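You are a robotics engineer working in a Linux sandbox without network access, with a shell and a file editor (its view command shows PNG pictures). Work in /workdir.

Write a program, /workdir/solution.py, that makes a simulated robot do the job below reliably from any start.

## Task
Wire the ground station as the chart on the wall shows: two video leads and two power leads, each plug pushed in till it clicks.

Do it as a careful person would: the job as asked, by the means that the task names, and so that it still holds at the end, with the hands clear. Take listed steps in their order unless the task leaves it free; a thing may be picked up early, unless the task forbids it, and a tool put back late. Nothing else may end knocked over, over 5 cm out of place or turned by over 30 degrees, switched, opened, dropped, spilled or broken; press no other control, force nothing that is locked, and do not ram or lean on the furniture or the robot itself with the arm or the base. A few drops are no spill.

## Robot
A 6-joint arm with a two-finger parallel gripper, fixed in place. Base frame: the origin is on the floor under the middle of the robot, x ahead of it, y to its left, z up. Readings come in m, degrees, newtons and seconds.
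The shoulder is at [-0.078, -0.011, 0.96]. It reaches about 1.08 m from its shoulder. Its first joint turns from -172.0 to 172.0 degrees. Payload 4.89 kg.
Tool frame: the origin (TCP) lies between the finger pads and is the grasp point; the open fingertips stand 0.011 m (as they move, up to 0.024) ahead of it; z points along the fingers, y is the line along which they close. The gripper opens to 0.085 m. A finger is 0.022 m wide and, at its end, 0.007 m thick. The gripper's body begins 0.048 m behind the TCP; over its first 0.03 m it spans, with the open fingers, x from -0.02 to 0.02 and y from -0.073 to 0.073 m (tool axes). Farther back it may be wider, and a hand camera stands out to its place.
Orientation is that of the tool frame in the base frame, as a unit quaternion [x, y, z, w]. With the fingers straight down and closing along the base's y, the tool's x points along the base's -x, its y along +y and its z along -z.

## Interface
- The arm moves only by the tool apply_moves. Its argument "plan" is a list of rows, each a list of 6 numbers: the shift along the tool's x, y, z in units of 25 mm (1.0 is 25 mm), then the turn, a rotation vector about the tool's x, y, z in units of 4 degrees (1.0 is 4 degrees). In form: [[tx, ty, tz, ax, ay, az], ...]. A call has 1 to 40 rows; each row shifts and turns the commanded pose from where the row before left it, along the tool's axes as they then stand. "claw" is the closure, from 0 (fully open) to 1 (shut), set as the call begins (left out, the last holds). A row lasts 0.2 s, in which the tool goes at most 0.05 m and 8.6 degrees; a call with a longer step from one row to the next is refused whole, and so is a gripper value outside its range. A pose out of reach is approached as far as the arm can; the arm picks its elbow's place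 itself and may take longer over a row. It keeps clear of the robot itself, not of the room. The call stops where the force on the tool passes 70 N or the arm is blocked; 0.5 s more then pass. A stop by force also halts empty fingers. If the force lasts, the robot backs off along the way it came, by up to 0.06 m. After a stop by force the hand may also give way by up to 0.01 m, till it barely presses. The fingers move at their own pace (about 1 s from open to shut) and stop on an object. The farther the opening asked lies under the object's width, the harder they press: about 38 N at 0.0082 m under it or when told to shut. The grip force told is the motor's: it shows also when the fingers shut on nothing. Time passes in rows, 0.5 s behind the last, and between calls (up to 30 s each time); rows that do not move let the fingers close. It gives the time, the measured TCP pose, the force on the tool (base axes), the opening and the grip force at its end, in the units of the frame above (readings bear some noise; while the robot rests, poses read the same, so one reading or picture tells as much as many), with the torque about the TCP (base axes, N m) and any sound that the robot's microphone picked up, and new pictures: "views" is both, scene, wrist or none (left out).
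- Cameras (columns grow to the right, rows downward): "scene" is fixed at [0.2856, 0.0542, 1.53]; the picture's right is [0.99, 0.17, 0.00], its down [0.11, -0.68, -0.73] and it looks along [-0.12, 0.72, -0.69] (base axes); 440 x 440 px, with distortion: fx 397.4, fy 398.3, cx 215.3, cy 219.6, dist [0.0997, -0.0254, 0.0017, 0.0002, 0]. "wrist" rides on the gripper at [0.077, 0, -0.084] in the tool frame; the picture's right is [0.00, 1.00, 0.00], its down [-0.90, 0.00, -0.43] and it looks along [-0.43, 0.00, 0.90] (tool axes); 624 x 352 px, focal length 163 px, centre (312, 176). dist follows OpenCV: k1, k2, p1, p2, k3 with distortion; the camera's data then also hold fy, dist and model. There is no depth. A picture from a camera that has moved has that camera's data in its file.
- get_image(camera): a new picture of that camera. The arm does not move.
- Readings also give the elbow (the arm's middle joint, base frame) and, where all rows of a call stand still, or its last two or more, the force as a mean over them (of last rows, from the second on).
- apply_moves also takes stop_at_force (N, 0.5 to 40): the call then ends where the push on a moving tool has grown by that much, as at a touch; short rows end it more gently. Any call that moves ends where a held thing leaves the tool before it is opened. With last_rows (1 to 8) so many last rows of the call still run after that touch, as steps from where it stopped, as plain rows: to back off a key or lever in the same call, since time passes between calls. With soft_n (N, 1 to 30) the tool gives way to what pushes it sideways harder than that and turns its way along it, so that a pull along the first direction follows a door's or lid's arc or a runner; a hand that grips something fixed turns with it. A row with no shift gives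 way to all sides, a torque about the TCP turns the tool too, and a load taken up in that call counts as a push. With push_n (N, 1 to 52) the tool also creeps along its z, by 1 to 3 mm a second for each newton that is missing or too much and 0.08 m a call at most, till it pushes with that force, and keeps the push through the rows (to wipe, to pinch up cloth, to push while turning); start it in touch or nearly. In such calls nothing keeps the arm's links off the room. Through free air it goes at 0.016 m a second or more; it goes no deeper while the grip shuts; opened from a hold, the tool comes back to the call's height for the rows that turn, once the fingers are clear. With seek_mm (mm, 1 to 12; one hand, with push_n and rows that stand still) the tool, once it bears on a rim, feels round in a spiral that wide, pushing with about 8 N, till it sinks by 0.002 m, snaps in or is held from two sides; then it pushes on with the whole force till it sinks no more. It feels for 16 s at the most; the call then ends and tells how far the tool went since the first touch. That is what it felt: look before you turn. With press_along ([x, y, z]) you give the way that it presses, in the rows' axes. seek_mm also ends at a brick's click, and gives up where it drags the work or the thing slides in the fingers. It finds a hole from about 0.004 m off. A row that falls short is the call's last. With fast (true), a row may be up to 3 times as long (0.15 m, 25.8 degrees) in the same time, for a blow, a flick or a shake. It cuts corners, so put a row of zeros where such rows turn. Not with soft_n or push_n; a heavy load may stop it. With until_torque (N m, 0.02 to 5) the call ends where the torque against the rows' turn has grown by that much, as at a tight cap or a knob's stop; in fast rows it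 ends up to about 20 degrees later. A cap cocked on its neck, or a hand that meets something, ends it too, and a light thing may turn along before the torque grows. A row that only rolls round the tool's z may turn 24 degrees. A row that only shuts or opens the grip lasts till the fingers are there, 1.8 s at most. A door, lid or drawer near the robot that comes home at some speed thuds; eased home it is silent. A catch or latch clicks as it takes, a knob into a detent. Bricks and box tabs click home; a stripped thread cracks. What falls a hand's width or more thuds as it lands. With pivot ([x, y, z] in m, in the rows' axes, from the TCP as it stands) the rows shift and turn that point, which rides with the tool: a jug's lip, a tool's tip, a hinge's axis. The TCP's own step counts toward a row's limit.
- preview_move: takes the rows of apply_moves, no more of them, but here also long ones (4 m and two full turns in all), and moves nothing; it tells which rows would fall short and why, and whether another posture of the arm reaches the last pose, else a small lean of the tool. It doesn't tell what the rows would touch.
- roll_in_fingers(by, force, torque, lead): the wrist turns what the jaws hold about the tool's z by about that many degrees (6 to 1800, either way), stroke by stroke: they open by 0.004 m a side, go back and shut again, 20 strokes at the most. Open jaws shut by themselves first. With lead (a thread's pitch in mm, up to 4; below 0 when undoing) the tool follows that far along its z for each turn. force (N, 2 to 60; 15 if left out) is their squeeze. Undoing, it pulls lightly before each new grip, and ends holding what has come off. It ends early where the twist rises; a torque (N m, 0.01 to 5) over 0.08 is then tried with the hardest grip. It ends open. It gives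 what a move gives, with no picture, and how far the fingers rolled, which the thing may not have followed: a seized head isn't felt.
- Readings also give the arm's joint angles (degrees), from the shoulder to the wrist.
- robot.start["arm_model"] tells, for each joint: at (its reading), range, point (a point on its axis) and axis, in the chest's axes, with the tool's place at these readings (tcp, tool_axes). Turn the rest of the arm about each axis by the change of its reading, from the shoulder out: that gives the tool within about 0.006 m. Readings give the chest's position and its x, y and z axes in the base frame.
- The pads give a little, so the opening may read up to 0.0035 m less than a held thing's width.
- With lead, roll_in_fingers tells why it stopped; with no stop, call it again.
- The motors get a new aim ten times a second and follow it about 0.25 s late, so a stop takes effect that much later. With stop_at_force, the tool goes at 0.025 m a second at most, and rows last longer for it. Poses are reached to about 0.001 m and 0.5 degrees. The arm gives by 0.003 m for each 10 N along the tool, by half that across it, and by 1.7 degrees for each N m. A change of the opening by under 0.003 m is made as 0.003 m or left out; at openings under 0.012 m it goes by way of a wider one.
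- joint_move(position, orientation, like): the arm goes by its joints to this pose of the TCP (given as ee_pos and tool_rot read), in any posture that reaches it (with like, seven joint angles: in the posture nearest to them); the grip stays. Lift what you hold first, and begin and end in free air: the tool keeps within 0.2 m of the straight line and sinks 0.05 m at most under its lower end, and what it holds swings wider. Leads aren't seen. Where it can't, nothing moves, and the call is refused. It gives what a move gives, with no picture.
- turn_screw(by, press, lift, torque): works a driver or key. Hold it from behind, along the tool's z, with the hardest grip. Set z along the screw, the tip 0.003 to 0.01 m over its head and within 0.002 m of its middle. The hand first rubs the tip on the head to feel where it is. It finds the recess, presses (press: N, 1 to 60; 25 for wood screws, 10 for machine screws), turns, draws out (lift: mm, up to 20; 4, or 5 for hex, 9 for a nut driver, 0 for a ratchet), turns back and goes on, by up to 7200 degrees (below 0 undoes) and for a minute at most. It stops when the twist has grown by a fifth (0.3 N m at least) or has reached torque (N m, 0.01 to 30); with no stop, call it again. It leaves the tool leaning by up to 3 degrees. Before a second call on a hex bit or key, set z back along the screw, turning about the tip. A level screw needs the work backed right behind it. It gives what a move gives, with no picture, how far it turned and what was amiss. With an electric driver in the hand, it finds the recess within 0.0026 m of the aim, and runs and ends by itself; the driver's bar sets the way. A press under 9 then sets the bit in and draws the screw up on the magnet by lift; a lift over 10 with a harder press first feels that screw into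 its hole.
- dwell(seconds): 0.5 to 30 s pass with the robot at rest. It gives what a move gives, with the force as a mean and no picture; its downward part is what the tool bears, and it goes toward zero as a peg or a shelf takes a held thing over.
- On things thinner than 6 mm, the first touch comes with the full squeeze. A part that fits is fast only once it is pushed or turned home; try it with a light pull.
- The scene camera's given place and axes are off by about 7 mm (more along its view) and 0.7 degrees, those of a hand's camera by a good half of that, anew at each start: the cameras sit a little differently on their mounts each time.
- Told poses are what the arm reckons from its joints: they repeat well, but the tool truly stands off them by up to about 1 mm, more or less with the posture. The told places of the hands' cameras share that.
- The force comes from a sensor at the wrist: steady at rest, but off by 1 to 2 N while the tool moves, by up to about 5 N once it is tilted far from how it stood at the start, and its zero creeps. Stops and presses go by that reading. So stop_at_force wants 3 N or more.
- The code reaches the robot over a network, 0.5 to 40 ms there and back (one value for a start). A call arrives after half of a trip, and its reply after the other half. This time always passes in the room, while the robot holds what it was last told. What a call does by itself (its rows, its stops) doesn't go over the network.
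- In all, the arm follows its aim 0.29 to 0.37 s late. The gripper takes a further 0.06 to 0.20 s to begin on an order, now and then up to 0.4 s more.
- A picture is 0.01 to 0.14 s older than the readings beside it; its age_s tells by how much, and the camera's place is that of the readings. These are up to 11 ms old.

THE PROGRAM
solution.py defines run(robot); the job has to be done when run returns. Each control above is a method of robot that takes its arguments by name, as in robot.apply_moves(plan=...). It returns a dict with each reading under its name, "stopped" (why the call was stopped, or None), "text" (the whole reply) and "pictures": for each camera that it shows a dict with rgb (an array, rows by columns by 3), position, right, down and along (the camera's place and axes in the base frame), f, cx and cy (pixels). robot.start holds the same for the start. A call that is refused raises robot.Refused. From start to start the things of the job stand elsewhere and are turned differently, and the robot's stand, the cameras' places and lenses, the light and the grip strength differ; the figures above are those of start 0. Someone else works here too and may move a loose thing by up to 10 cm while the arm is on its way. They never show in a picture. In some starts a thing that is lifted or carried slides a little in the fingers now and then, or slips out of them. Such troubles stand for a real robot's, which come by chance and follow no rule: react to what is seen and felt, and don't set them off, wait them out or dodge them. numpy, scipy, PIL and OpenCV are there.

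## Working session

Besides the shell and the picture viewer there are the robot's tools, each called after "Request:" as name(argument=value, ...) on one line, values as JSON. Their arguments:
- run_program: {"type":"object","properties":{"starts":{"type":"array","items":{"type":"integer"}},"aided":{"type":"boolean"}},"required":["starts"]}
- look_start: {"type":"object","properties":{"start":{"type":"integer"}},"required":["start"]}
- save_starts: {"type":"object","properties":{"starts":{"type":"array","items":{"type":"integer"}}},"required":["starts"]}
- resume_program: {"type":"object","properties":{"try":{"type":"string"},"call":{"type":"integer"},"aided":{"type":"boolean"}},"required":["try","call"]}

Start 0 reads:
clock: 0.0
ee_pos: [-0.1189, 0.5479, 1.0449]
tool_rot: [0.0, 1.0, 0.0, 0.0]
force: [0.0, 0.0, 0.0]
torque: [0.0, 0.0, 0.0]
gripper_width: 0.0853
finger_force: 0.1
joint angles: [94.6, 10.7, 0.0, 92.7, 103.4, 90.0, 94.6]
elbow: [0.0469, 0.078, 1.378]
chest position: [0.0001, -0.0, 0.9601]
chest axes: [[1.0, 0.0, 0.0], [0.0, 1.0, 0.0], [0.0, 0.0, 1.0]]
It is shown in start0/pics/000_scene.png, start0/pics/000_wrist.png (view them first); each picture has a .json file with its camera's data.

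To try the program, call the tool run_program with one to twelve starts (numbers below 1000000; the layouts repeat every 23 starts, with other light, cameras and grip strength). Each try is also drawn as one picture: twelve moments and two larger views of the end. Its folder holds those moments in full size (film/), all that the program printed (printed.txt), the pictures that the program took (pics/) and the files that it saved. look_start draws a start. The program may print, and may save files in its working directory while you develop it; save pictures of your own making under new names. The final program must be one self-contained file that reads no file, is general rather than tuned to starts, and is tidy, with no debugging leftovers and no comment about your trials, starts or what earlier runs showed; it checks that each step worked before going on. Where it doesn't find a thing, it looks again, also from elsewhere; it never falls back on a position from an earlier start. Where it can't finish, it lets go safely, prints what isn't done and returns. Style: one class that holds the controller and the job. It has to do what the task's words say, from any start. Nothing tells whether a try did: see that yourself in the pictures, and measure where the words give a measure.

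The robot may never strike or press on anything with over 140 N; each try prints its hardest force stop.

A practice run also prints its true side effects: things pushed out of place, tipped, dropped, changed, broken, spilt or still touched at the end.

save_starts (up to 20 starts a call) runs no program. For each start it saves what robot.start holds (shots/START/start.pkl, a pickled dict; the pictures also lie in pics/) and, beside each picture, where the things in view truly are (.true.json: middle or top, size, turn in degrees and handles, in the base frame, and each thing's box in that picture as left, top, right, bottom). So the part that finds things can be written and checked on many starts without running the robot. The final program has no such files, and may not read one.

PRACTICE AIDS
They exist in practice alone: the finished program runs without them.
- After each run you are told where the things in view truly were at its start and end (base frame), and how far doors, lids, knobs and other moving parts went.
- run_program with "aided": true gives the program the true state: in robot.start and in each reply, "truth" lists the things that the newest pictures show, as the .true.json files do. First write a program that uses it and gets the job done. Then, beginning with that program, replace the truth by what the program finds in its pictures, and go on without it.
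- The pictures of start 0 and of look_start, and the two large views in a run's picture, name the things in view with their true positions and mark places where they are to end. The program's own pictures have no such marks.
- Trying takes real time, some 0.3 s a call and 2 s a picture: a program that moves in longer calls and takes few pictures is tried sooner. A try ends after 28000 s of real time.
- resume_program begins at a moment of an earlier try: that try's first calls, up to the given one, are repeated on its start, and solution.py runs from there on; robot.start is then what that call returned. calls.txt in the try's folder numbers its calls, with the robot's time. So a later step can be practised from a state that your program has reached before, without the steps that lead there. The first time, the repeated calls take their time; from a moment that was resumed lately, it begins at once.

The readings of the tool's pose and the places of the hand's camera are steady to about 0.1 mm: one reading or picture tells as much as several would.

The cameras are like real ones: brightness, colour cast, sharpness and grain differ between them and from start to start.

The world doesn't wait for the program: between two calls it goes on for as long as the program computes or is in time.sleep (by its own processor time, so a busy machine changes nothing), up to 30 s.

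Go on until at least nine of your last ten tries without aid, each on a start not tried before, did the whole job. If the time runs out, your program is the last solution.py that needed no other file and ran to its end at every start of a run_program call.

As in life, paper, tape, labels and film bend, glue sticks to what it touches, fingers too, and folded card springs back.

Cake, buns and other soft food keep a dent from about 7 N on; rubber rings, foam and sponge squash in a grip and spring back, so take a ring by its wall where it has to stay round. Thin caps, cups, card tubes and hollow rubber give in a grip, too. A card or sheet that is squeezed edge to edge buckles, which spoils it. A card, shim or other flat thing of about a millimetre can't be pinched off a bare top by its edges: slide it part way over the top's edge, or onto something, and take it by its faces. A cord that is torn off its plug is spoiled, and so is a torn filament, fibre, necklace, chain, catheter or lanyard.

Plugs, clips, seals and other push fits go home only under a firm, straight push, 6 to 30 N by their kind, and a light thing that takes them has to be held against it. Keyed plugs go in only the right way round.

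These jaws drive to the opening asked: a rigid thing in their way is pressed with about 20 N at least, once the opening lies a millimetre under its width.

```bash
cd /workdir; ls -laR . | head -50; cat start0/pics/*.json; nproc; free -g; python3 -V
```

```text
.:
total 16
drwxr-xr-x  4 agent agent 4096 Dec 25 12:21 .
drwxr-xr-x 22 root  root  4096 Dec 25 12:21 ..
drwxr-xr-x  2 agent agent 4096 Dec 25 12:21 pics
drwxr-xr-x  3 agent agent 4096 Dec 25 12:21 start0

./pics:
total 8
drwxr-xr-x 2 agent agent 4096 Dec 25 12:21 .
drwxr-xr-x 4 agent agent 4096 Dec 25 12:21 ..

./start0:
total 12
drwxr-xr-x 3 agent agent 4096 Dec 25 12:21 .
drwxr-xr-x 4 agent agent 4096 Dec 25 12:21 ..
drwxr-xr-x 2 agent agent 4096 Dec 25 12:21 pics

./start0/pics:
total 576
drwxr-xr-x 2 agent agent   4096 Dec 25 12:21 .
drwxr-xr-x 3 agent agent   4096 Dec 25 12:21 ..
-rw-r--r-- 1 agent agent    271 Jan  1  1970 000_scene.json
-rw-r--r-- 1 agent agent 285819 Jan  1  1970 000_scene.png
-rw-r--r-- 1 agent agent    197 Jan  1  1970 000_wrist.json
-rw-r--r-- 1 agent agent 285674 Jan  1  1970 000_wrist.png
{"position": [0.2856, 0.0542, 1.53], "right": [0.9862, 0.1655, 0.0], "down": [0.114, -0.679, -0.7252], "along": [-0.1201, 0.7152, -0.6885], "f": 397.4, "cx": 215.3, "cy": 219.6, "fy": 398.3, "dist": [0.0997, -0.0254, 0.0017, 0.0002, 0], "model": "radial", "age_s": 0.088}{"position": [-0.1963, 0.5481, 1.1301], "right": [0.0013, 1.0, -0.0001], "down": [0.9023, -0.0011, 0.4312], "along": [0.4312, -0.0006, -0.9023], "f": 162.9, "cx": 312.0, "cy": 176.0, "age_s": 0.09}2
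               total        used        free      shared  buff/cache   available
Mem:               3           0           3           0           0           3
Swap:              0           0           0
Python 3.13.15
```

View /workdir/start0/pics/000_scene.png

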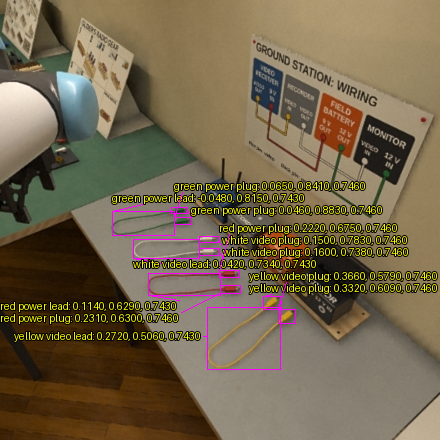

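View /workdir/start0/pics/000_wrist.png

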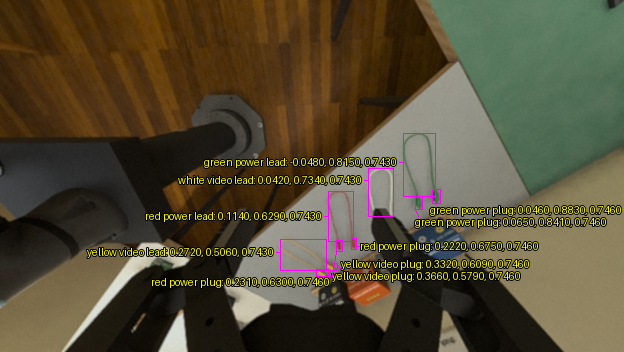

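Request:
save_starts(starts=[0,1,2,3,4,5,6,7,8,9,10,11,12,13,14,15,16,17,18,19])

```text
shots/0: start.pkl, pics/000_scene.true.json, pics/000_wrist.true.json
shots/1: start.pkl, pics/000_scene.true.json, pics/000_wrist.true.json
shots/2: start.pkl, pics/000_scene.true.json, pics/000_wrist.true.json
shots/3: start.pkl, pics/000_scene.true.json, pics/000_wrist.true.json
shots/4: start.pkl, pics/000_scene.true.json, pics/000_wrist.true.json
shots/5: start.pkl, pics/000_scene.true.json, pics/000_wrist.true.json
shots/6: start.pkl, pics/000_scene.true.json, pics/000_wrist.true.json
shots/7: start.pkl, pics/000_scene.true.json, pics/000_wrist.true.json
shots/8: start.pkl, pics/000_scene.true.json, pics/000_wrist.true.json
shots/9: start.pkl, pics/000_scene.true.json, pics/000_wrist.true.json
shots/10: start.pkl, pics/000_scene.true.json, pics/000_wrist.true.json
shots/11: start.pkl, pics/000_scene.true.json, pics/000_wrist.true.json
shots/12: start.pkl, pics/000_scene.true.json, pics/000_wrist.true.json
shots/13: start.pkl, pics/000_scene.true.json, pics/000_wrist.true.json
shots/14: start.pkl, pics/000_scene.true.json, pics/000_wrist.true.json
shots/15: start.pkl, pics/000_scene.true.json, pics/000_wrist.true.json
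shots/16: start.pkl, pics/000_scene.true.json, pics/000_wrist.true.json
shots/17: start.pkl, pics/000_scene.true.json, pics/000_wrist.true.json
shots/18: start.pkl, pics/000_scene.true.json, pics/000_wrist.true.json
shots/19: start.pkl, pics/000_scene.true.json, pics/000_wrist.true.json
```

Request:
look_start(start=1)

```text
clock: 0.0
ee_pos: [0.4509, 0.3263, 1.0515]
tool_rot: [0.0, 1.0, 0.0, 0.0]
force: [0.0, 0.0, 0.0]
torque: [0.0, 0.0, 0.0]
gripper_width: 0.0852
finger_force: 0.1
joint angles: [24.6, 1.3, 0.0, 102.1, 103.5, 90.0, 24.6]
elbow: [0.066, 0.0102, 1.3849]
chest position: [-0.0001, -0.0, 0.9601]
chest axes: [[1.0, 0.0, 0.0], [0.0, 1.0, 0.0], [0.0, 0.0, 1.0]]
pictures: runs/002_start1/pics/000_scene.png, runs/002_start1/pics/000_wrist.png
```

```bash
cd /workdir; ls shots/0 shots/0/pics; cat shots/0/pics/000_scene.true.json; echo; cat shots/0/pics/000_wrist.true.json; python3 -c "
import pickle
d=pickle.load(open('shots/0/start.pkl','rb'))
for k,v in d.items():
    if k=='pictures':
        for c,p in v.items(): print(c,{a:(b if a!='rgb' else b.shape) for a,b in p.items()})
    else: print(k,repr(v))
"; pip list 2>/dev/null; fc-list | head
```

```text
shots/0:
pics
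start.pkl

shots/0/pics:
000_scene.json
000_scene.png
000_scene.true.json
000_wrist.json
000_wrist.png
000_wrist.true.json
{"time_s": 0.0, "things": [{"name": "yellow video lead", "centre": [0.272, 0.506, 0.743], "corners": [[0.208, 0.463, 0.742], [0.235, 0.439, 0.742], [0.351, 0.561, 0.746], [0.316, 0.591, 0.746]], "top_z": 0.746, "box": [207, 307, 280, 369]}, {"name": "yellow video plug", "centre": [0.332, 0.609, 0.746], "size": [0.013, 0.013, 0.052], "yaw": -41.0, "tilt": 90, "foot_top_z": [0.74, 0.753], "box": [263, 296, 281, 309]}, {"name": "yellow video plug", "centre": [0.366, 0.579, 0.746], "size": [0.013, 0.013, 0.052], "yaw": -41.0, "tilt": 90, "foot_top_z": [0.74, 0.753], "box": [278, 309, 295, 323]}, {"name": "white video lead", "centre": [0.042, 0.734, 0.743], "corners": [[-0.021, 0.697, 0.742], [0.137, 0.733, 0.746], [0.126, 0.778, 0.746], [-0.031, 0.738, 0.742]], "top_z": 0.746, "box": [133, 239, 199, 258]}, {"name": "white video plug", "centre": [0.15, 0.783, 0.746], "size": [0.013, 0.013, 0.052], "yaw": -77.0, "tilt": 90, "foot_top_z": [0.74, 0.753], "box": [199, 236, 218, 242]}, {"name": "white video plug", "centre": [0.16, 0.738, 0.746], "size": [0.013, 0.013, 0.052], "yaw": -77.0, "tilt": 90, "foot_top_z": [0.74, 0.753], "box": [199, 248, 219, 255]}, {"name": "red power lead", "centre": [0.114, 0.629, 0.743], "corners": [[0.046, 0.594, 0.742], [0.21, 0.626, 0.746], [0.2, 0.671, 0.746], [0.035, 0.63, 0.742]], "top_z": 0.746, "box": [148, 273, 220, 295]}, {"name": "red power plug", "centre": [0.222, 0.675, 0.746], "size": [0.013, 0.013, 0.048], "yaw": -78.0, "tilt": 90, "foot_top_z": [0.74, 0.753], "box": [219, 270, 239, 277]}, {"name": "red power plug", "centre": [0.231, 0.63, 0.746], "size": [0.013, 0.013, 0.048], "yaw": -78.0, "tilt": 90, "foot_top_z":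 [0.74, 0.753], "box": [220, 285, 240, 293]}, {"name": "green power lead", "centre": [-0.048, 0.815, 0.743], "corners": [[-0.102, 0.767, 0.742], [0.046, 0.832, 0.746], [0.027, 0.874, 0.746], [-0.12, 0.805, 0.742]], "top_z": 0.746, "box": [112, 211, 174, 235]}, {"name": "green power plug", "centre": [0.046, 0.883, 0.746], "size": [0.013, 0.013, 0.048], "yaw": -66.0, "tilt": 90, "foot_top_z": [0.74, 0.753], "box": [171, 207, 187, 213]}, {"name": "green power plug", "centre": [0.065, 0.841, 0.746], "size": [0.013, 0.013, 0.048], "yaw": -66.0, "tilt": 90, "foot_top_z": [0.74, 0.753], "box": [174, 217, 191, 224]}]}
{"time_s": 0.0, "things": [{"name": "yellow video lead", "centre": [0.272, 0.506, 0.743], "corners": [[0.208, 0.463, 0.742], [0.235, 0.439, 0.742], [0.351, 0.561, 0.746], [0.316, 0.591, 0.746]], "top_z": 0.746, "box": [280, 239, 326, 270]}, {"name": "yellow video plug", "centre": [0.332, 0.609, 0.746], "size": [0.013, 0.013, 0.052], "yaw": -41.0, "tilt": 90, "foot_top_z": [0.74, 0.753], "box": [326, 263, 337, 270]}, {"name": "yellow video plug", "centre": [0.366, 0.579, 0.746], "size": [0.013, 0.013, 0.052], "yaw": -41.0, "tilt": 90, "foot_top_z": [0.74, 0.753], "box": [316, 269, 328, 276]}, {"name": "white video lead", "centre": [0.042, 0.734, 0.743], "corners": [[-0.021, 0.697, 0.742], [0.137, 0.733, 0.746], [0.126, 0.778, 0.746], [-0.031, 0.738, 0.742]], "top_z": 0.746, "box": [368, 168, 393, 216]}, {"name": "white video plug", "centre": [0.15, 0.783, 0.746], "size": [0.013, 0.013, 0.052], "yaw": -77.0, "tilt": 90, "foot_top_z": [0.74, 0.753]}, {"name": "white video plug", "centre": [0.16, 0.738, 0.746], "size": [0.013, 0.013, 0.052], "yaw": -77.0, "tilt": 90, "foot_top_z": [0.74, 0.753]}, {"name": "red power lead", "centre": [0.114, 0.629, 0.743], "corners": [[0.046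, 0.594, 0.742], [0.21, 0.626, 0.746], [0.2, 0.671, 0.746], [0.035, 0.63, 0.742]], "top_z": 0.746, "box": [328, 191, 353, 241]}, {"name": "red power plug", "centre": [0.222, 0.675, 0.746], "size": [0.013, 0.013, 0.048], "yaw": -78.0, "tilt": 90, "foot_top_z": [0.74, 0.753], "box": [351, 238, 356, 249]}, {"name": "red power plug", "centre": [0.231, 0.63, 0.746], "size": [0.013, 0.013, 0.048], "yaw": -78.0, "tilt": 90, "foot_top_z": [0.74, 0.753], "box": [336, 240, 342, 251]}, {"name": "green power lead", "centre": [-0.048, 0.815, 0.743], "corners": [[-0.102, 0.767, 0.742], [0.046, 0.832, 0.746], [0.027, 0.874, 0.746], [-0.12, 0.805, 0.742]], "top_z": 0.746, "box": [403, 133, 435, 196]}, {"name": "green power plug", "centre": [0.046, 0.883, 0.746], "size": [0.013, 0.013, 0.048], "yaw": -66.0, "tilt": 90, "foot_top_z": [0.74, 0.753], "box": [432, 189, 440, 203]}, {"name": "green power plug", "centre": [0.065, 0.841, 0.746], "size": [0.013, 0.013, 0.048], "yaw": -66.0, "tilt": 90, "foot_top_z": [0.74, 0.753], "box": [415, 196, 422, 209]}]}stopped None
text 'clock: 0.0\nee_pos: [-0.1189, 0.5479, 1.0449]\ntool_rot: [0.0, 1.0, 0.0, 0.0]\nforce: [0.0, 0.0, 0.0]\ntorque: [0.0, 0.0, 0.0]\ngripper_width: 0.0853\nfinger_force: 0.1\njoint angles: [94.6, 10.7, 0.0, 92.7, 103.4, 90.0, 94.6]\nelbow: [0.0469, 0.078, 1.378]\nchest position: [0.0001, -0.0, 0.9601]\nchest axes: [[1.0, 0.0, 0.0], [0.0, 1.0, 0.0], [0.0, 0.0, 1.0]]'
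clock 0.0
ee_pos [-0.1189, 0.5479, 1.0449]
tool_rot [0.0, 1.0, 0.0, 0.0]
force [0.0, 0.0, 0.0]
torque [0.0, 0.0, 0.0]
gripper_width 0.0853
finger_force 0.1
joint angles [94.6, 10.7, 0.0, 92.7, 103.4, 90.0, 94.6]
elbow [0.0469, 0.078, 1.378]
chest position [0.0001, -0.0, 0.9601]
chest axes [[1.0, 0.0, 0.0], [0.0, 1.0, 0.0], [0.0, 0.0, 1.0]]
scene {'position': array([0.2856, 0.0542, 1.53  ]), 'right': array([0.9862, 0.1655, 0.    ]), 'down': array([ 0.114 , -0.679 , -0.7252]), 'along': array([-0.1201,  0.7152, -0.6885]), 'f': 397.4, 'cx': 215.3, 'cy': 219.6, 'fy': 398.3, 'dist': array([ 0.0997, -0.0254,  0.0017,  0.0002,  0.    ]), 'model': 'radial', 'age_s': 0.088, 'rgb': (440, 440, 3)}
wrist {'position': array([-0.1963,  0.5481,  1.1301]), 'right': array([ 1.3e-03,  1.0e+00, -1.0e-04]), 'down': array([ 0.9023, -0.0011,  0.4312]), 'along': array([ 4.312e-01, -6.000e-04, -9.023e-01]), 'f': 162.9, 'cx': 312.0, 'cy': 176.0, 'age_s': 0.09, 'rgb': (352, 624, 3)}
arm_model {'at': [94.64, 10.72, 0.0, 92.67, 103.4, 90.0, 94.64], 'range': [[-170.0, 170.0], [-95.0, 112.0], [0.0, 0.0], [2.0, 164.0], [-66.0, 273.0], [-170.0, 170.0], [-175.0, 175.0]], 'point': [[0.06, 0.0, 0.0], [-0.0775, -0.0112, 0.0], [-0.0775, -0.0112, 0.0], [0.0466, 0.0783, 0.4176], [0.0158, 0.4583, 0.3268], [-0.1108, 0.4481, 0.3268], [-0.1189, 0.5478, 0.2268]], 'axis': [[0.0, 0.0, 1.0], [-0.9967, -0.0809, 0.0], [0.0, 0.0, 0.0], [-0.9967, -0.0809, 0.0], [0.9967, 0.0809, 0.0], [0.0809, -0.9967, -0.0001], [0.0, 0.0001, -1.0]], 'slides': [False, False, False, False, False, False, False], 'tcp': [-0.1189, 0.5478, 0.0848], 'tool_axes': [[-1.0, 0.0001, 0.0], [0.0001, 1.0, 0.0001], [0.0, 0.0001, -1.0]]}bash: fc-list: command not found
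```

```bash
cd /workdir; mkdir -p v; python3 -c "
from PIL import Image
for k in range(2):
    M=Image.new('RGB',(440*4,440*3))
    for i in range(12):
        s=k*12+i
        if s>=20: break
        M.paste(Image.open(f'shots/{s}/pics/000_scene.png'),(440*(i%4),440*(i//4)))
    M.save(f'v/m{k}.png')
"
```

```text
(no output)
```

View /workdir/v/m0.png

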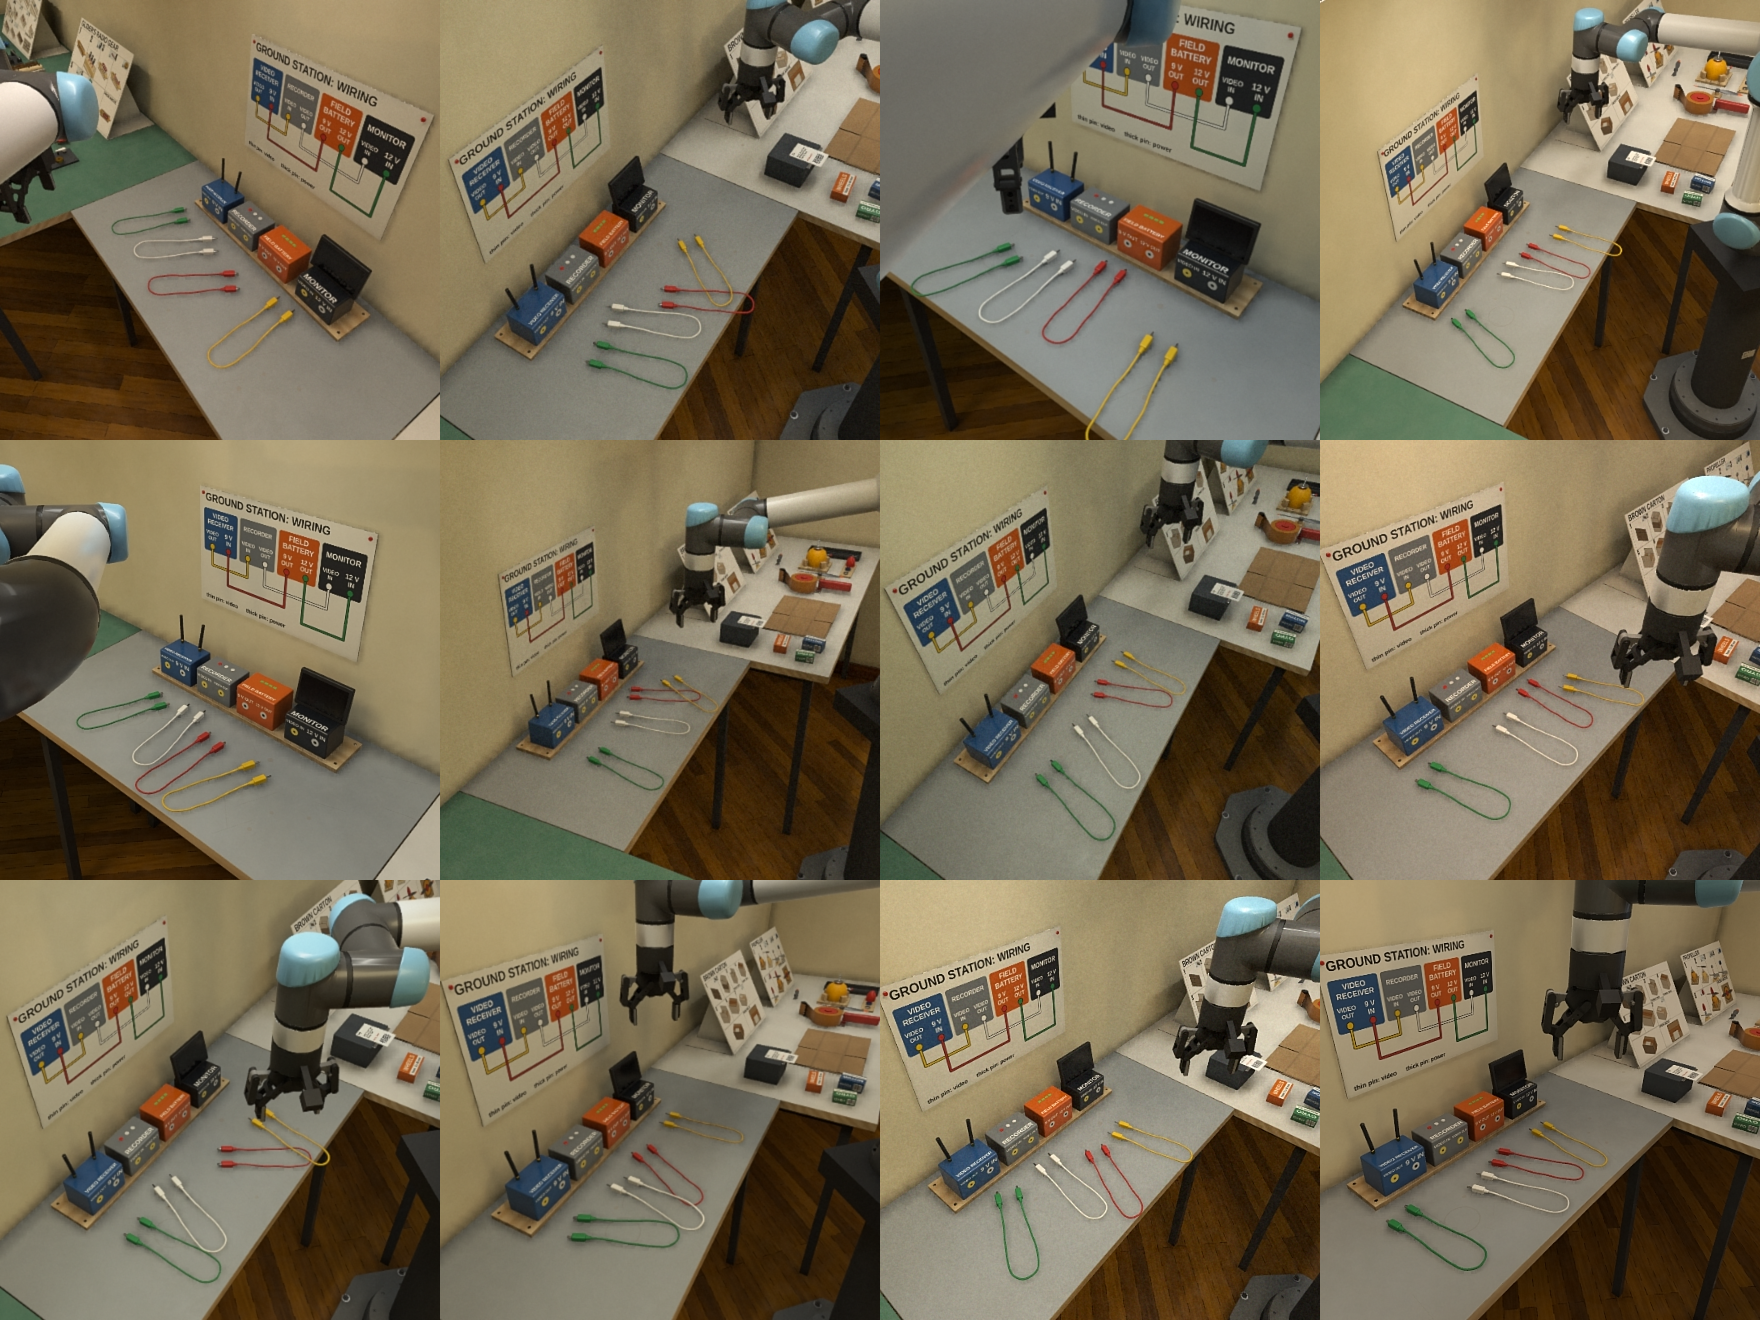

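View /workdir/v/m1.png

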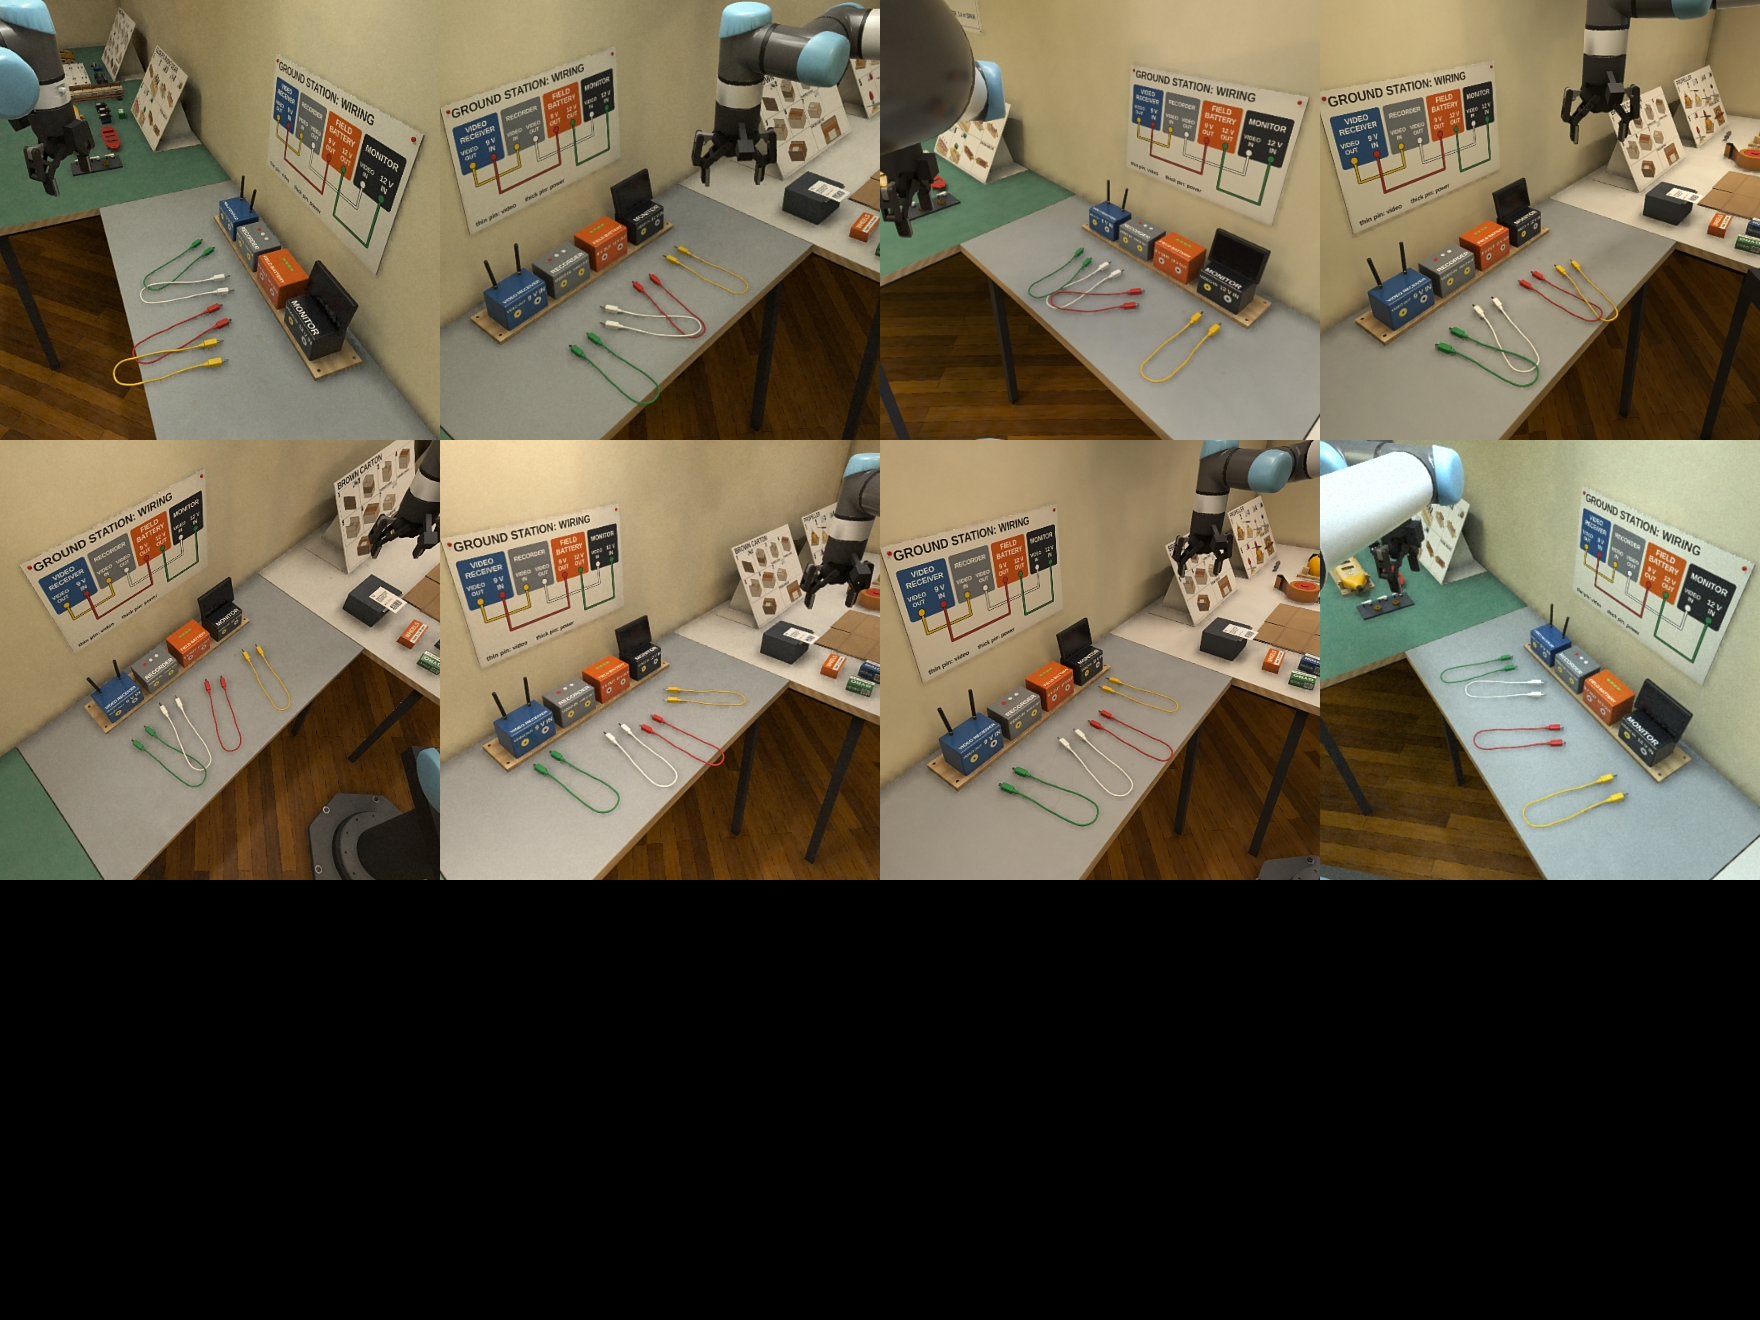

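```bash
cd /workdir; python3 -c "
from PIL import Image
im=Image.open('shots/4/pics/000_scene.png').crop((60,30,400,400)); im.resize((im.width*4,im.height*4),Image.LANCZOS).save('v/a.png')
"
python3 -c "
import pickle,json,numpy as np
for s in range(20):
    d=pickle.load(open(f'shots/{s}/start.pkl','rb'))
    t=json.load(open(f'shots/{s}/pics/000_scene.true.json'))['things']
    print(s,d['ee_pos'],d['tool_rot'],d['joint angles'],d['pictures']['scene']['position'],d['pictures']['wrist']['f'], d['chest position'])
    print('    ',[(x['name'][:1],x['centre'],x['yaw']) for x in t if 'plug' in x['name']], set(x['name'] for x in t if 'plug' not in x['name'] and 'lead' not in x['name']))
"; python3 -c "import cv2,scipy,numpy;print(cv2.__version__,scipy.__version__,numpy.__version__)"; python3 -c "import matplotlib"; python3 -c "import torch"; which gcc
```

```text
0 [-0.1189, 0.5479, 1.0449] [0.0, 1.0, 0.0, 0.0] [94.6, 10.7, 0.0, 92.7, 103.4, 90.0, 94.6] [0.2856 0.0542 1.53  ] 162.9 [0.0001, -0.0, 0.9601]
     [('y', [0.332, 0.609, 0.746], -41.0), ('y', [0.366, 0.579, 0.746], -41.0), ('w', [0.15, 0.783, 0.746], -77.0), ('w', [0.16, 0.738, 0.746], -77.0), ('r', [0.222, 0.675, 0.746], -78.0), ('r', [0.231, 0.63, 0.746], -78.0), ('g', [0.046, 0.883, 0.746], -66.0), ('g', [0.065, 0.841, 0.746], -66.0)] set()
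1 [0.4509, 0.3263, 1.0515] [0.0, 1.0, 0.0, 0.0] [24.6, 1.3, 0.0, 102.1, 103.5, 90.0, 24.6] [-0.5328  0.7695  1.8403] 162.9 [-0.0001, -0.0, 0.9601]
     [('y', [0.358, 0.496, 0.746], -80.0), ('y', [0.363, 0.45, 0.746], -79.0), ('w', [0.166, 0.705, 0.746], -21.0), ('w', [0.209, 0.689, 0.746], -21.0), ('r', [0.19, 0.573, 0.746], -17.0), ('r', [0.232, 0.556, 0.747], -17.0), ('g', [0.079, 0.757, 0.746], -29.0), ('g', [0.119, 0.735, 0.746], -29.0)] {'address label', 'wheel box', 'label feeder'}
2 [0.1141, 0.4551, 1.1216] [-0.001, 1.0, 0.0, 0.002] [66.3, -7.2, 0.0, 99.9, 92.7, 90.1, 66.2] [ 0.1519 -0.0476  1.4413] 162.9 [0.0, -0.0001, 0.9601]
     [('y', [0.301, 0.502, 0.746], -38.0), ('y', [0.337, 0.474, 0.746], -38.0), ('w', [0.149, 0.738, 0.746], -47.0), ('w', [0.18, 0.704, 0.746], -47.0), ('r', [0.246, 0.693, 0.746], -40.0), ('r', [0.281, 0.663, 0.746], -40.0), ('g', [0.052, 0.776, 0.746], -67.0), ('g', [0.07, 0.733, 0.746], -67.0)] set()
3 [0.3849, 0.4046, 1.0975] [0.0, 1.0, 0.0, 0.0] [36.3, 1.6, 0.0, 95.0, 96.7, 90.0, 36.3] [-0.9748  0.9937  1.9645] 162.9 [0.0001, -0.0002, 0.9599]
     [('y', [0.289, 0.507, 0.746], -42.0), ('y', [0.324, 0.476, 0.746], -42.0), ('w', [0.181, 0.703, 0.746], -33.0), ('w', [0.219, 0.678, 0.746], -33.0), ('r', [0.24, 0.624, 0.746], -46.0), ('r', [0.272, 0.59, 0.746], -46.0), ('g', [0.052, 0.874, 0.746], -66.0), ('g', [0.071, 0.832, 0.746], -66.0)] {'address label', 'label feeder'}
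4 [-0.0875, 0.5125, 1.0754] [-0.001, 1.0, 0.001, 0.0] [91.5, 4.0, 0.0, 95.8, 99.9, 90.0, 91.5] [ 0.1672 -0.345   1.6163] 162.9 [-0.0001, 0.0001, 0.96]
     [('y', [0.296, 0.565, 0.746], -68.0), ('y', [0.314, 0.522, 0.746], -68.0), ('w', [0.162, 0.759, 0.746], -37.0), ('w', [0.198, 0.732, 0.746], -37.0), ('r', [0.205, 0.658, 0.746], -50.0), ('r', [0.234, 0.623, 0.746], -50.0), ('g', [0.091, 0.819, 0.746], -69.0), ('g', [0.108, 0.776, 0.746], -69.0)] set()
5 [0.2466, 0.5386, 1.0454] [0.0, 1.0, 0.0, 0.0] [57.3, 9.9, 0.0, 93.6, 103.4, 90.0, 57.3] [-1.026   1.1204  1.7091] 162.9 [-0.0, -0.0002, 0.96]
     [('y', [0.435, 0.552, 0.746], -72.0), ('y', [0.447, 0.506, 0.746], -71.0), ('w', [0.279, 0.748, 0.746], -32.0), ('w', [0.318, 0.724, 0.746], -32.0), ('r', [0.389, 0.668, 0.746], -25.0), ('r', [0.431, 0.65, 0.746], -22.0), ('g', [0.145, 0.857, 0.746], -54.0), ('g', [0.172, 0.819, 0.746], -54.0)] set()
6 [0.5053, 0.3956, 1.0806] [0.002, 1.0, 0.0, 0.001] [28.6, 12.4, 0.0, 85.3, 97.8, 90.0, 28.8] [-0.2722  0.7832  1.5682] 162.9 [0.0001, -0.0, 0.96]
     [('y', [0.426, 0.531, 0.746], -46.0), ('y', [0.454, 0.496, 0.746], -55.0), ('w', [0.237, 0.697, 0.746], -67.0), ('w', [0.254, 0.655, 0.746], -67.0), ('r', [0.33, 0.617, 0.746], -24.0), ('r', [0.372, 0.596, 0.746], -27.0), ('g', [0.13, 0.805, 0.746], -58.0), ('g', [0.154, 0.767, 0.746], -58.0)] {'address label', 'label feeder'}
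7 [0.0787, 0.4368, 1.0805] [0.0, 1.0, 0.0, 0.0] [69.7, -9.8, 0.0, 108.0, 98.3, 90.0, 69.7] [-0.3631  0.6588  1.542 ] 162.9 [0.0001, 0.0002, 0.9601]
     [('y', [0.374, 0.521, 0.746], -20.0), ('y', [0.417, 0.506, 0.746], -20.0), ('w', [0.247, 0.701, 0.746], -35.0), ('w', [0.285, 0.675, 0.746], -35.0), ('r', [0.364, 0.642, 0.746], -40.0), ('r', [0.399, 0.613, 0.746], -40.0), ('g', [0.112, 0.865, 0.746], -28.0), ('g', [0.153, 0.844, 0.746], -28.0)] set()
8 [-0.0095, 0.4736, 1.1206] [0.0, 1.0, 0.001, 0.0] [82.1, -4.4, 0.0, 97.5, 93.2, 90.0, 82.1] [-0.6387  0.7138  1.794 ] 162.9 [-0.0001, 0.0, 0.9601]
     [('y', [0.312, 0.432, 0.746], -53.0), ('y', [0.339, 0.394, 0.746], -57.0), ('w', [0.15, 0.695, 0.746], -64.0), ('w', [0.17, 0.654, 0.746], -64.0), ('r', [0.197, 0.53, 0.746], -11.0), ('r', [0.242, 0.521, 0.746], -11.0), ('g', [0.041, 0.762, 0.746], -42.0), ('g', [0.076, 0.731, 0.746], -42.0)] set()
9 [0.3836, 0.4641, 1.0721] [0.0, 1.0, 0.0, 0.0] [41.4, 8.6, 0.0, 91.1, 99.6, 90.0, 41.4] [-0.4259  0.7084  1.4058] 162.9 [-0.0001, -0.0001, 0.9599]
     [('y', [0.423, 0.414, 0.746], -39.0), ('y', [0.458, 0.385, 0.746], -39.0), ('w', [0.228, 0.601, 0.746], -46.0), ('w', [0.241, 0.558, 0.746], -44.0), ('r', [0.316, 0.528, 0.746], -65.0), ('r', [0.334, 0.486, 0.746], -70.0), ('g', [0.123, 0.696, 0.746], -21.0), ('g', [0.166, 0.68, 0.746], -21.0)] set()
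10 [0.1714, 0.4615, 1.0494] [0.0, 1.0, 0.0, 0.0] [60.1, -3.4, 0.0, 107.2, 103.7, 90.0, 60.1] [-0.4476  0.7396  1.5237] 162.9 [-0.0, 0.0, 0.96]
     [('y', [0.289, 0.616, 0.746], -31.0), ('y', [0.328, 0.593, 0.746], -31.0), ('w', [0.189, 0.816, 0.746], -50.0), ('w', [0.219, 0.78, 0.746], -50.0), ('r', [0.222, 0.693, 0.746], -69.0), ('r', [0.239, 0.65, 0.746], -69.0), ('g', [0.109, 0.906, 0.746], -74.0), ('g', [0.121, 0.862, 0.746], -74.0)] set()
11 [0.1493, 0.5332, 1.1111] [0.0, 1.0, 0.0, 0.0] [66.1, 4.5, 0.0, 90.0, 94.4, 90.0, 66.1] [-0.4527  0.6809  1.3764] 162.9 [-0.0001, 0.0001, 0.9601]
     [('y', [0.467, 0.579, 0.746], -48.0), ('y', [0.498, 0.545, 0.746], -48.0), ('w', [0.264, 0.725, 0.746], -24.0), ('w', [0.306, 0.706, 0.746], -24.0), ('r', [0.349, 0.68, 0.746], -21.0), ('r', [0.392, 0.664, 0.746], -21.0), ('g', [0.177, 0.878, 0.746], -37.0), ('g', [0.213, 0.85, 0.746], -37.0)] set()
12 [0.1589, 0.5599, 1.0539] [0.0, 1.0, 0.0, 0.0] [66.4, 9.4, 0.0, 92.8, 102.2, 90.0, 66.3] [0.6875 0.0602 1.4666] 162.9 [0.0, 0.0, 0.9601]
     [('y', [0.47, 0.528, 0.746], -51.0), ('y', [0.497, 0.491, 0.746], -54.0), ('w', [0.412, 0.706, 0.746], -53.0), ('w', [0.437, 0.669, 0.746], -58.0), ('r', [0.436, 0.612, 0.746], -38.0), ('r', [0.472, 0.582, 0.746], -37.0), ('g', [0.302, 0.798, 0.746], -19.0), ('g', [0.345, 0.782, 0.746], -21.0)] set()
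13 [0.2617, 0.4655, 1.0975] [-0.001, 1.0, 0.001, 0.001] [51.3, -0.1, 0.0, 96.8, 96.9, 90.0, 51.2] [-0.6481  0.6531  1.6397] 162.9 [0.0001, 0.0003, 0.96]
     [('y', [0.473, 0.555, 0.746], -42.0), ('y', [0.507, 0.524, 0.746], -42.0), ('w', [0.261, 0.7, 0.746], -17.0), ('w', [0.31, 0.701, 0.746], -20.0), ('r', [0.378, 0.639, 0.746], -56.0), ('r', [0.402, 0.599, 0.746], -58.0), ('g', [0.192, 0.768, 0.746], -46.0), ('g', [0.224, 0.735, 0.746], -46.0)] set()
14 [-0.1844, 0.4469, 1.0268] [0.0, 1.0, 0.0, 0.0] [103.4, 2.3, 0.0, 104.9, 107.2, 90.0, 103.4] [ 0.1603 -0.1749  1.4125] 162.9 [0.0, -0.0, 0.9601]
     [('y', [0.368, 0.49, 0.746], -45.0), ('y', [0.4, 0.458, 0.746], -45.0), ('w', [0.158, 0.666, 0.746], -44.0), ('w', [0.19, 0.636, 0.746], -52.0), ('r', [0.236, 0.569, 0.746], -79.0), ('r', [0.219, 0.52, 0.746], -80.0), ('g', [0.086, 0.725, 0.746], -29.0), ('g', [0.11, 0.68, 0.746], -27.0)] set()
15 [0.2169, 0.48, 1.1088] [0.0, 1.0, 0.0, 0.0] [56.5, -0.5, 0.0, 95.4, 95.0, 90.1, 56.5] [-0.5582  0.6966  1.3697] 162.9 [0.0, -0.0002, 0.96]
     [('y', [0.278, 0.539, 0.746], -64.0), ('y', [0.293, 0.497, 0.746], -73.0), ('w', [0.154, 0.743, 0.746], -61.0), ('w', [0.174, 0.701, 0.746], -65.0), ('r', [0.231, 0.631, 0.746], -49.0), ('r', [0.261, 0.597, 0.746], -52.0), ('g', [0.056, 0.806, 0.746], -31.0), ('g', [0.094, 0.783, 0.746], -37.0)] set()
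16 [0.5271, 0.1902, 1.0692] [0.0, 1.0, 0.0, 0.0] [6.8, 0.2, 0.0, 100.7, 100.9, 90.0, 6.8] [-0.159   0.5763  1.6663] 162.9 [0.0, -0.0001, 0.9601]
     [('y', [0.445, 0.516, 0.746], -64.0), ('y', [0.465, 0.475, 0.746], -64.0), ('w', [0.261, 0.746, 0.746], -55.0), ('w', [0.284, 0.706, 0.746], -61.0), ('r', [0.337, 0.628, 0.746], -75.0), ('r', [0.349, 0.583, 0.746], -75.0), ('g', [0.161, 0.801, 0.746], -35.0), ('g', [0.198, 0.774, 0.746], -38.0)] {'address label', 'wheel box', 'gyro box', 'label feeder'}
17 [0.4363, 0.185, 1.0243] [0.0, 1.0, 0.0, 0.0] [7.5, -10.7, 0.0, 117.2, 106.6, 90.0, 7.5] [-0.3706  0.6412  1.395 ] 162.9 [-0.0001, -0.0001, 0.9599]
     [('y', [0.441, 0.546, 0.746], -7.0), ('y', [0.486, 0.541, 0.746], -7.0), ('w', [0.309, 0.709, 0.746], -52.0), ('w', [0.337, 0.673, 0.746], -52.0), ('r', [0.333, 0.619, 0.746], -40.0), ('r', [0.368, 0.59, 0.746], -40.0), ('g', [0.224, 0.855, 0.746], -39.0), ('g', [0.26, 0.827, 0.746], -39.0)] {'address label', 'wheel box', 'gyro box', 'label feeder'}
18 [0.4514, 0.3819, 1.0414] [0.0, 1.0, 0.0, 0.0] [30.1, 6.9, 0.0, 97.7, 104.6, 90.0, 30.1] [-0.4866  0.7904  1.4115] 162.9 [0.0, 0.0001, 0.9599]
     [('y', [0.368, 0.639, 0.746], -36.0), ('y', [0.405, 0.612, 0.746], -36.0), ('w', [0.179, 0.772, 0.746], -59.0), ('w', [0.203, 0.733, 0.746], -59.0), ('r', [0.23, 0.689, 0.746], -45.0), ('r', [0.263, 0.657, 0.746], -45.0), ('g', [0.071, 0.895, 0.746], -35.0), ('g', [0.108, 0.868, 0.746], -35.0)] {'address label', 'wheel box', 'gyro box', 'label feeder'}
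19 [-0.085, 0.6034, 1.0834] [0.0, 1.0, 0.0, 0.0] [91.0, 15.8, 0.0, 80.5, 96.4, 90.0, 91.0] [ 0.3353 -0.0688  1.5198] 162.9 [-0.0, -0.0002, 0.9601]
     [('y', [0.399, 0.417, 0.746], -59.0), ('y', [0.423, 0.378, 0.746], -59.0), ('w', [0.19, 0.673, 0.746], -79.0), ('w', [0.199, 0.628, 0.746], -79.0), ('r', [0.263, 0.53, 0.746], -76.0), ('r', [0.275, 0.485, 0.746], -76.0), ('g', [0.079, 0.754, 0.746], -61.0), ('g', [0.101, 0.714, 0.746], -61.0)] set()
4.12.0 1.16.1 2.3.5Traceback (most recent call last):
  File "<string>", line 1, in <module>
    import matplotlib
ModuleNotFoundError: No module named 'matplotlib'
Traceback (most recent call last):
  File "<string>", line 1, in <module>
    import torch
ModuleNotFoundError: No module named 'torch'
which: no gcc in (/usr/local/sbin:/usr/local/bin:/usr/sbin:/usr/bin:/sbin:/bin)
```

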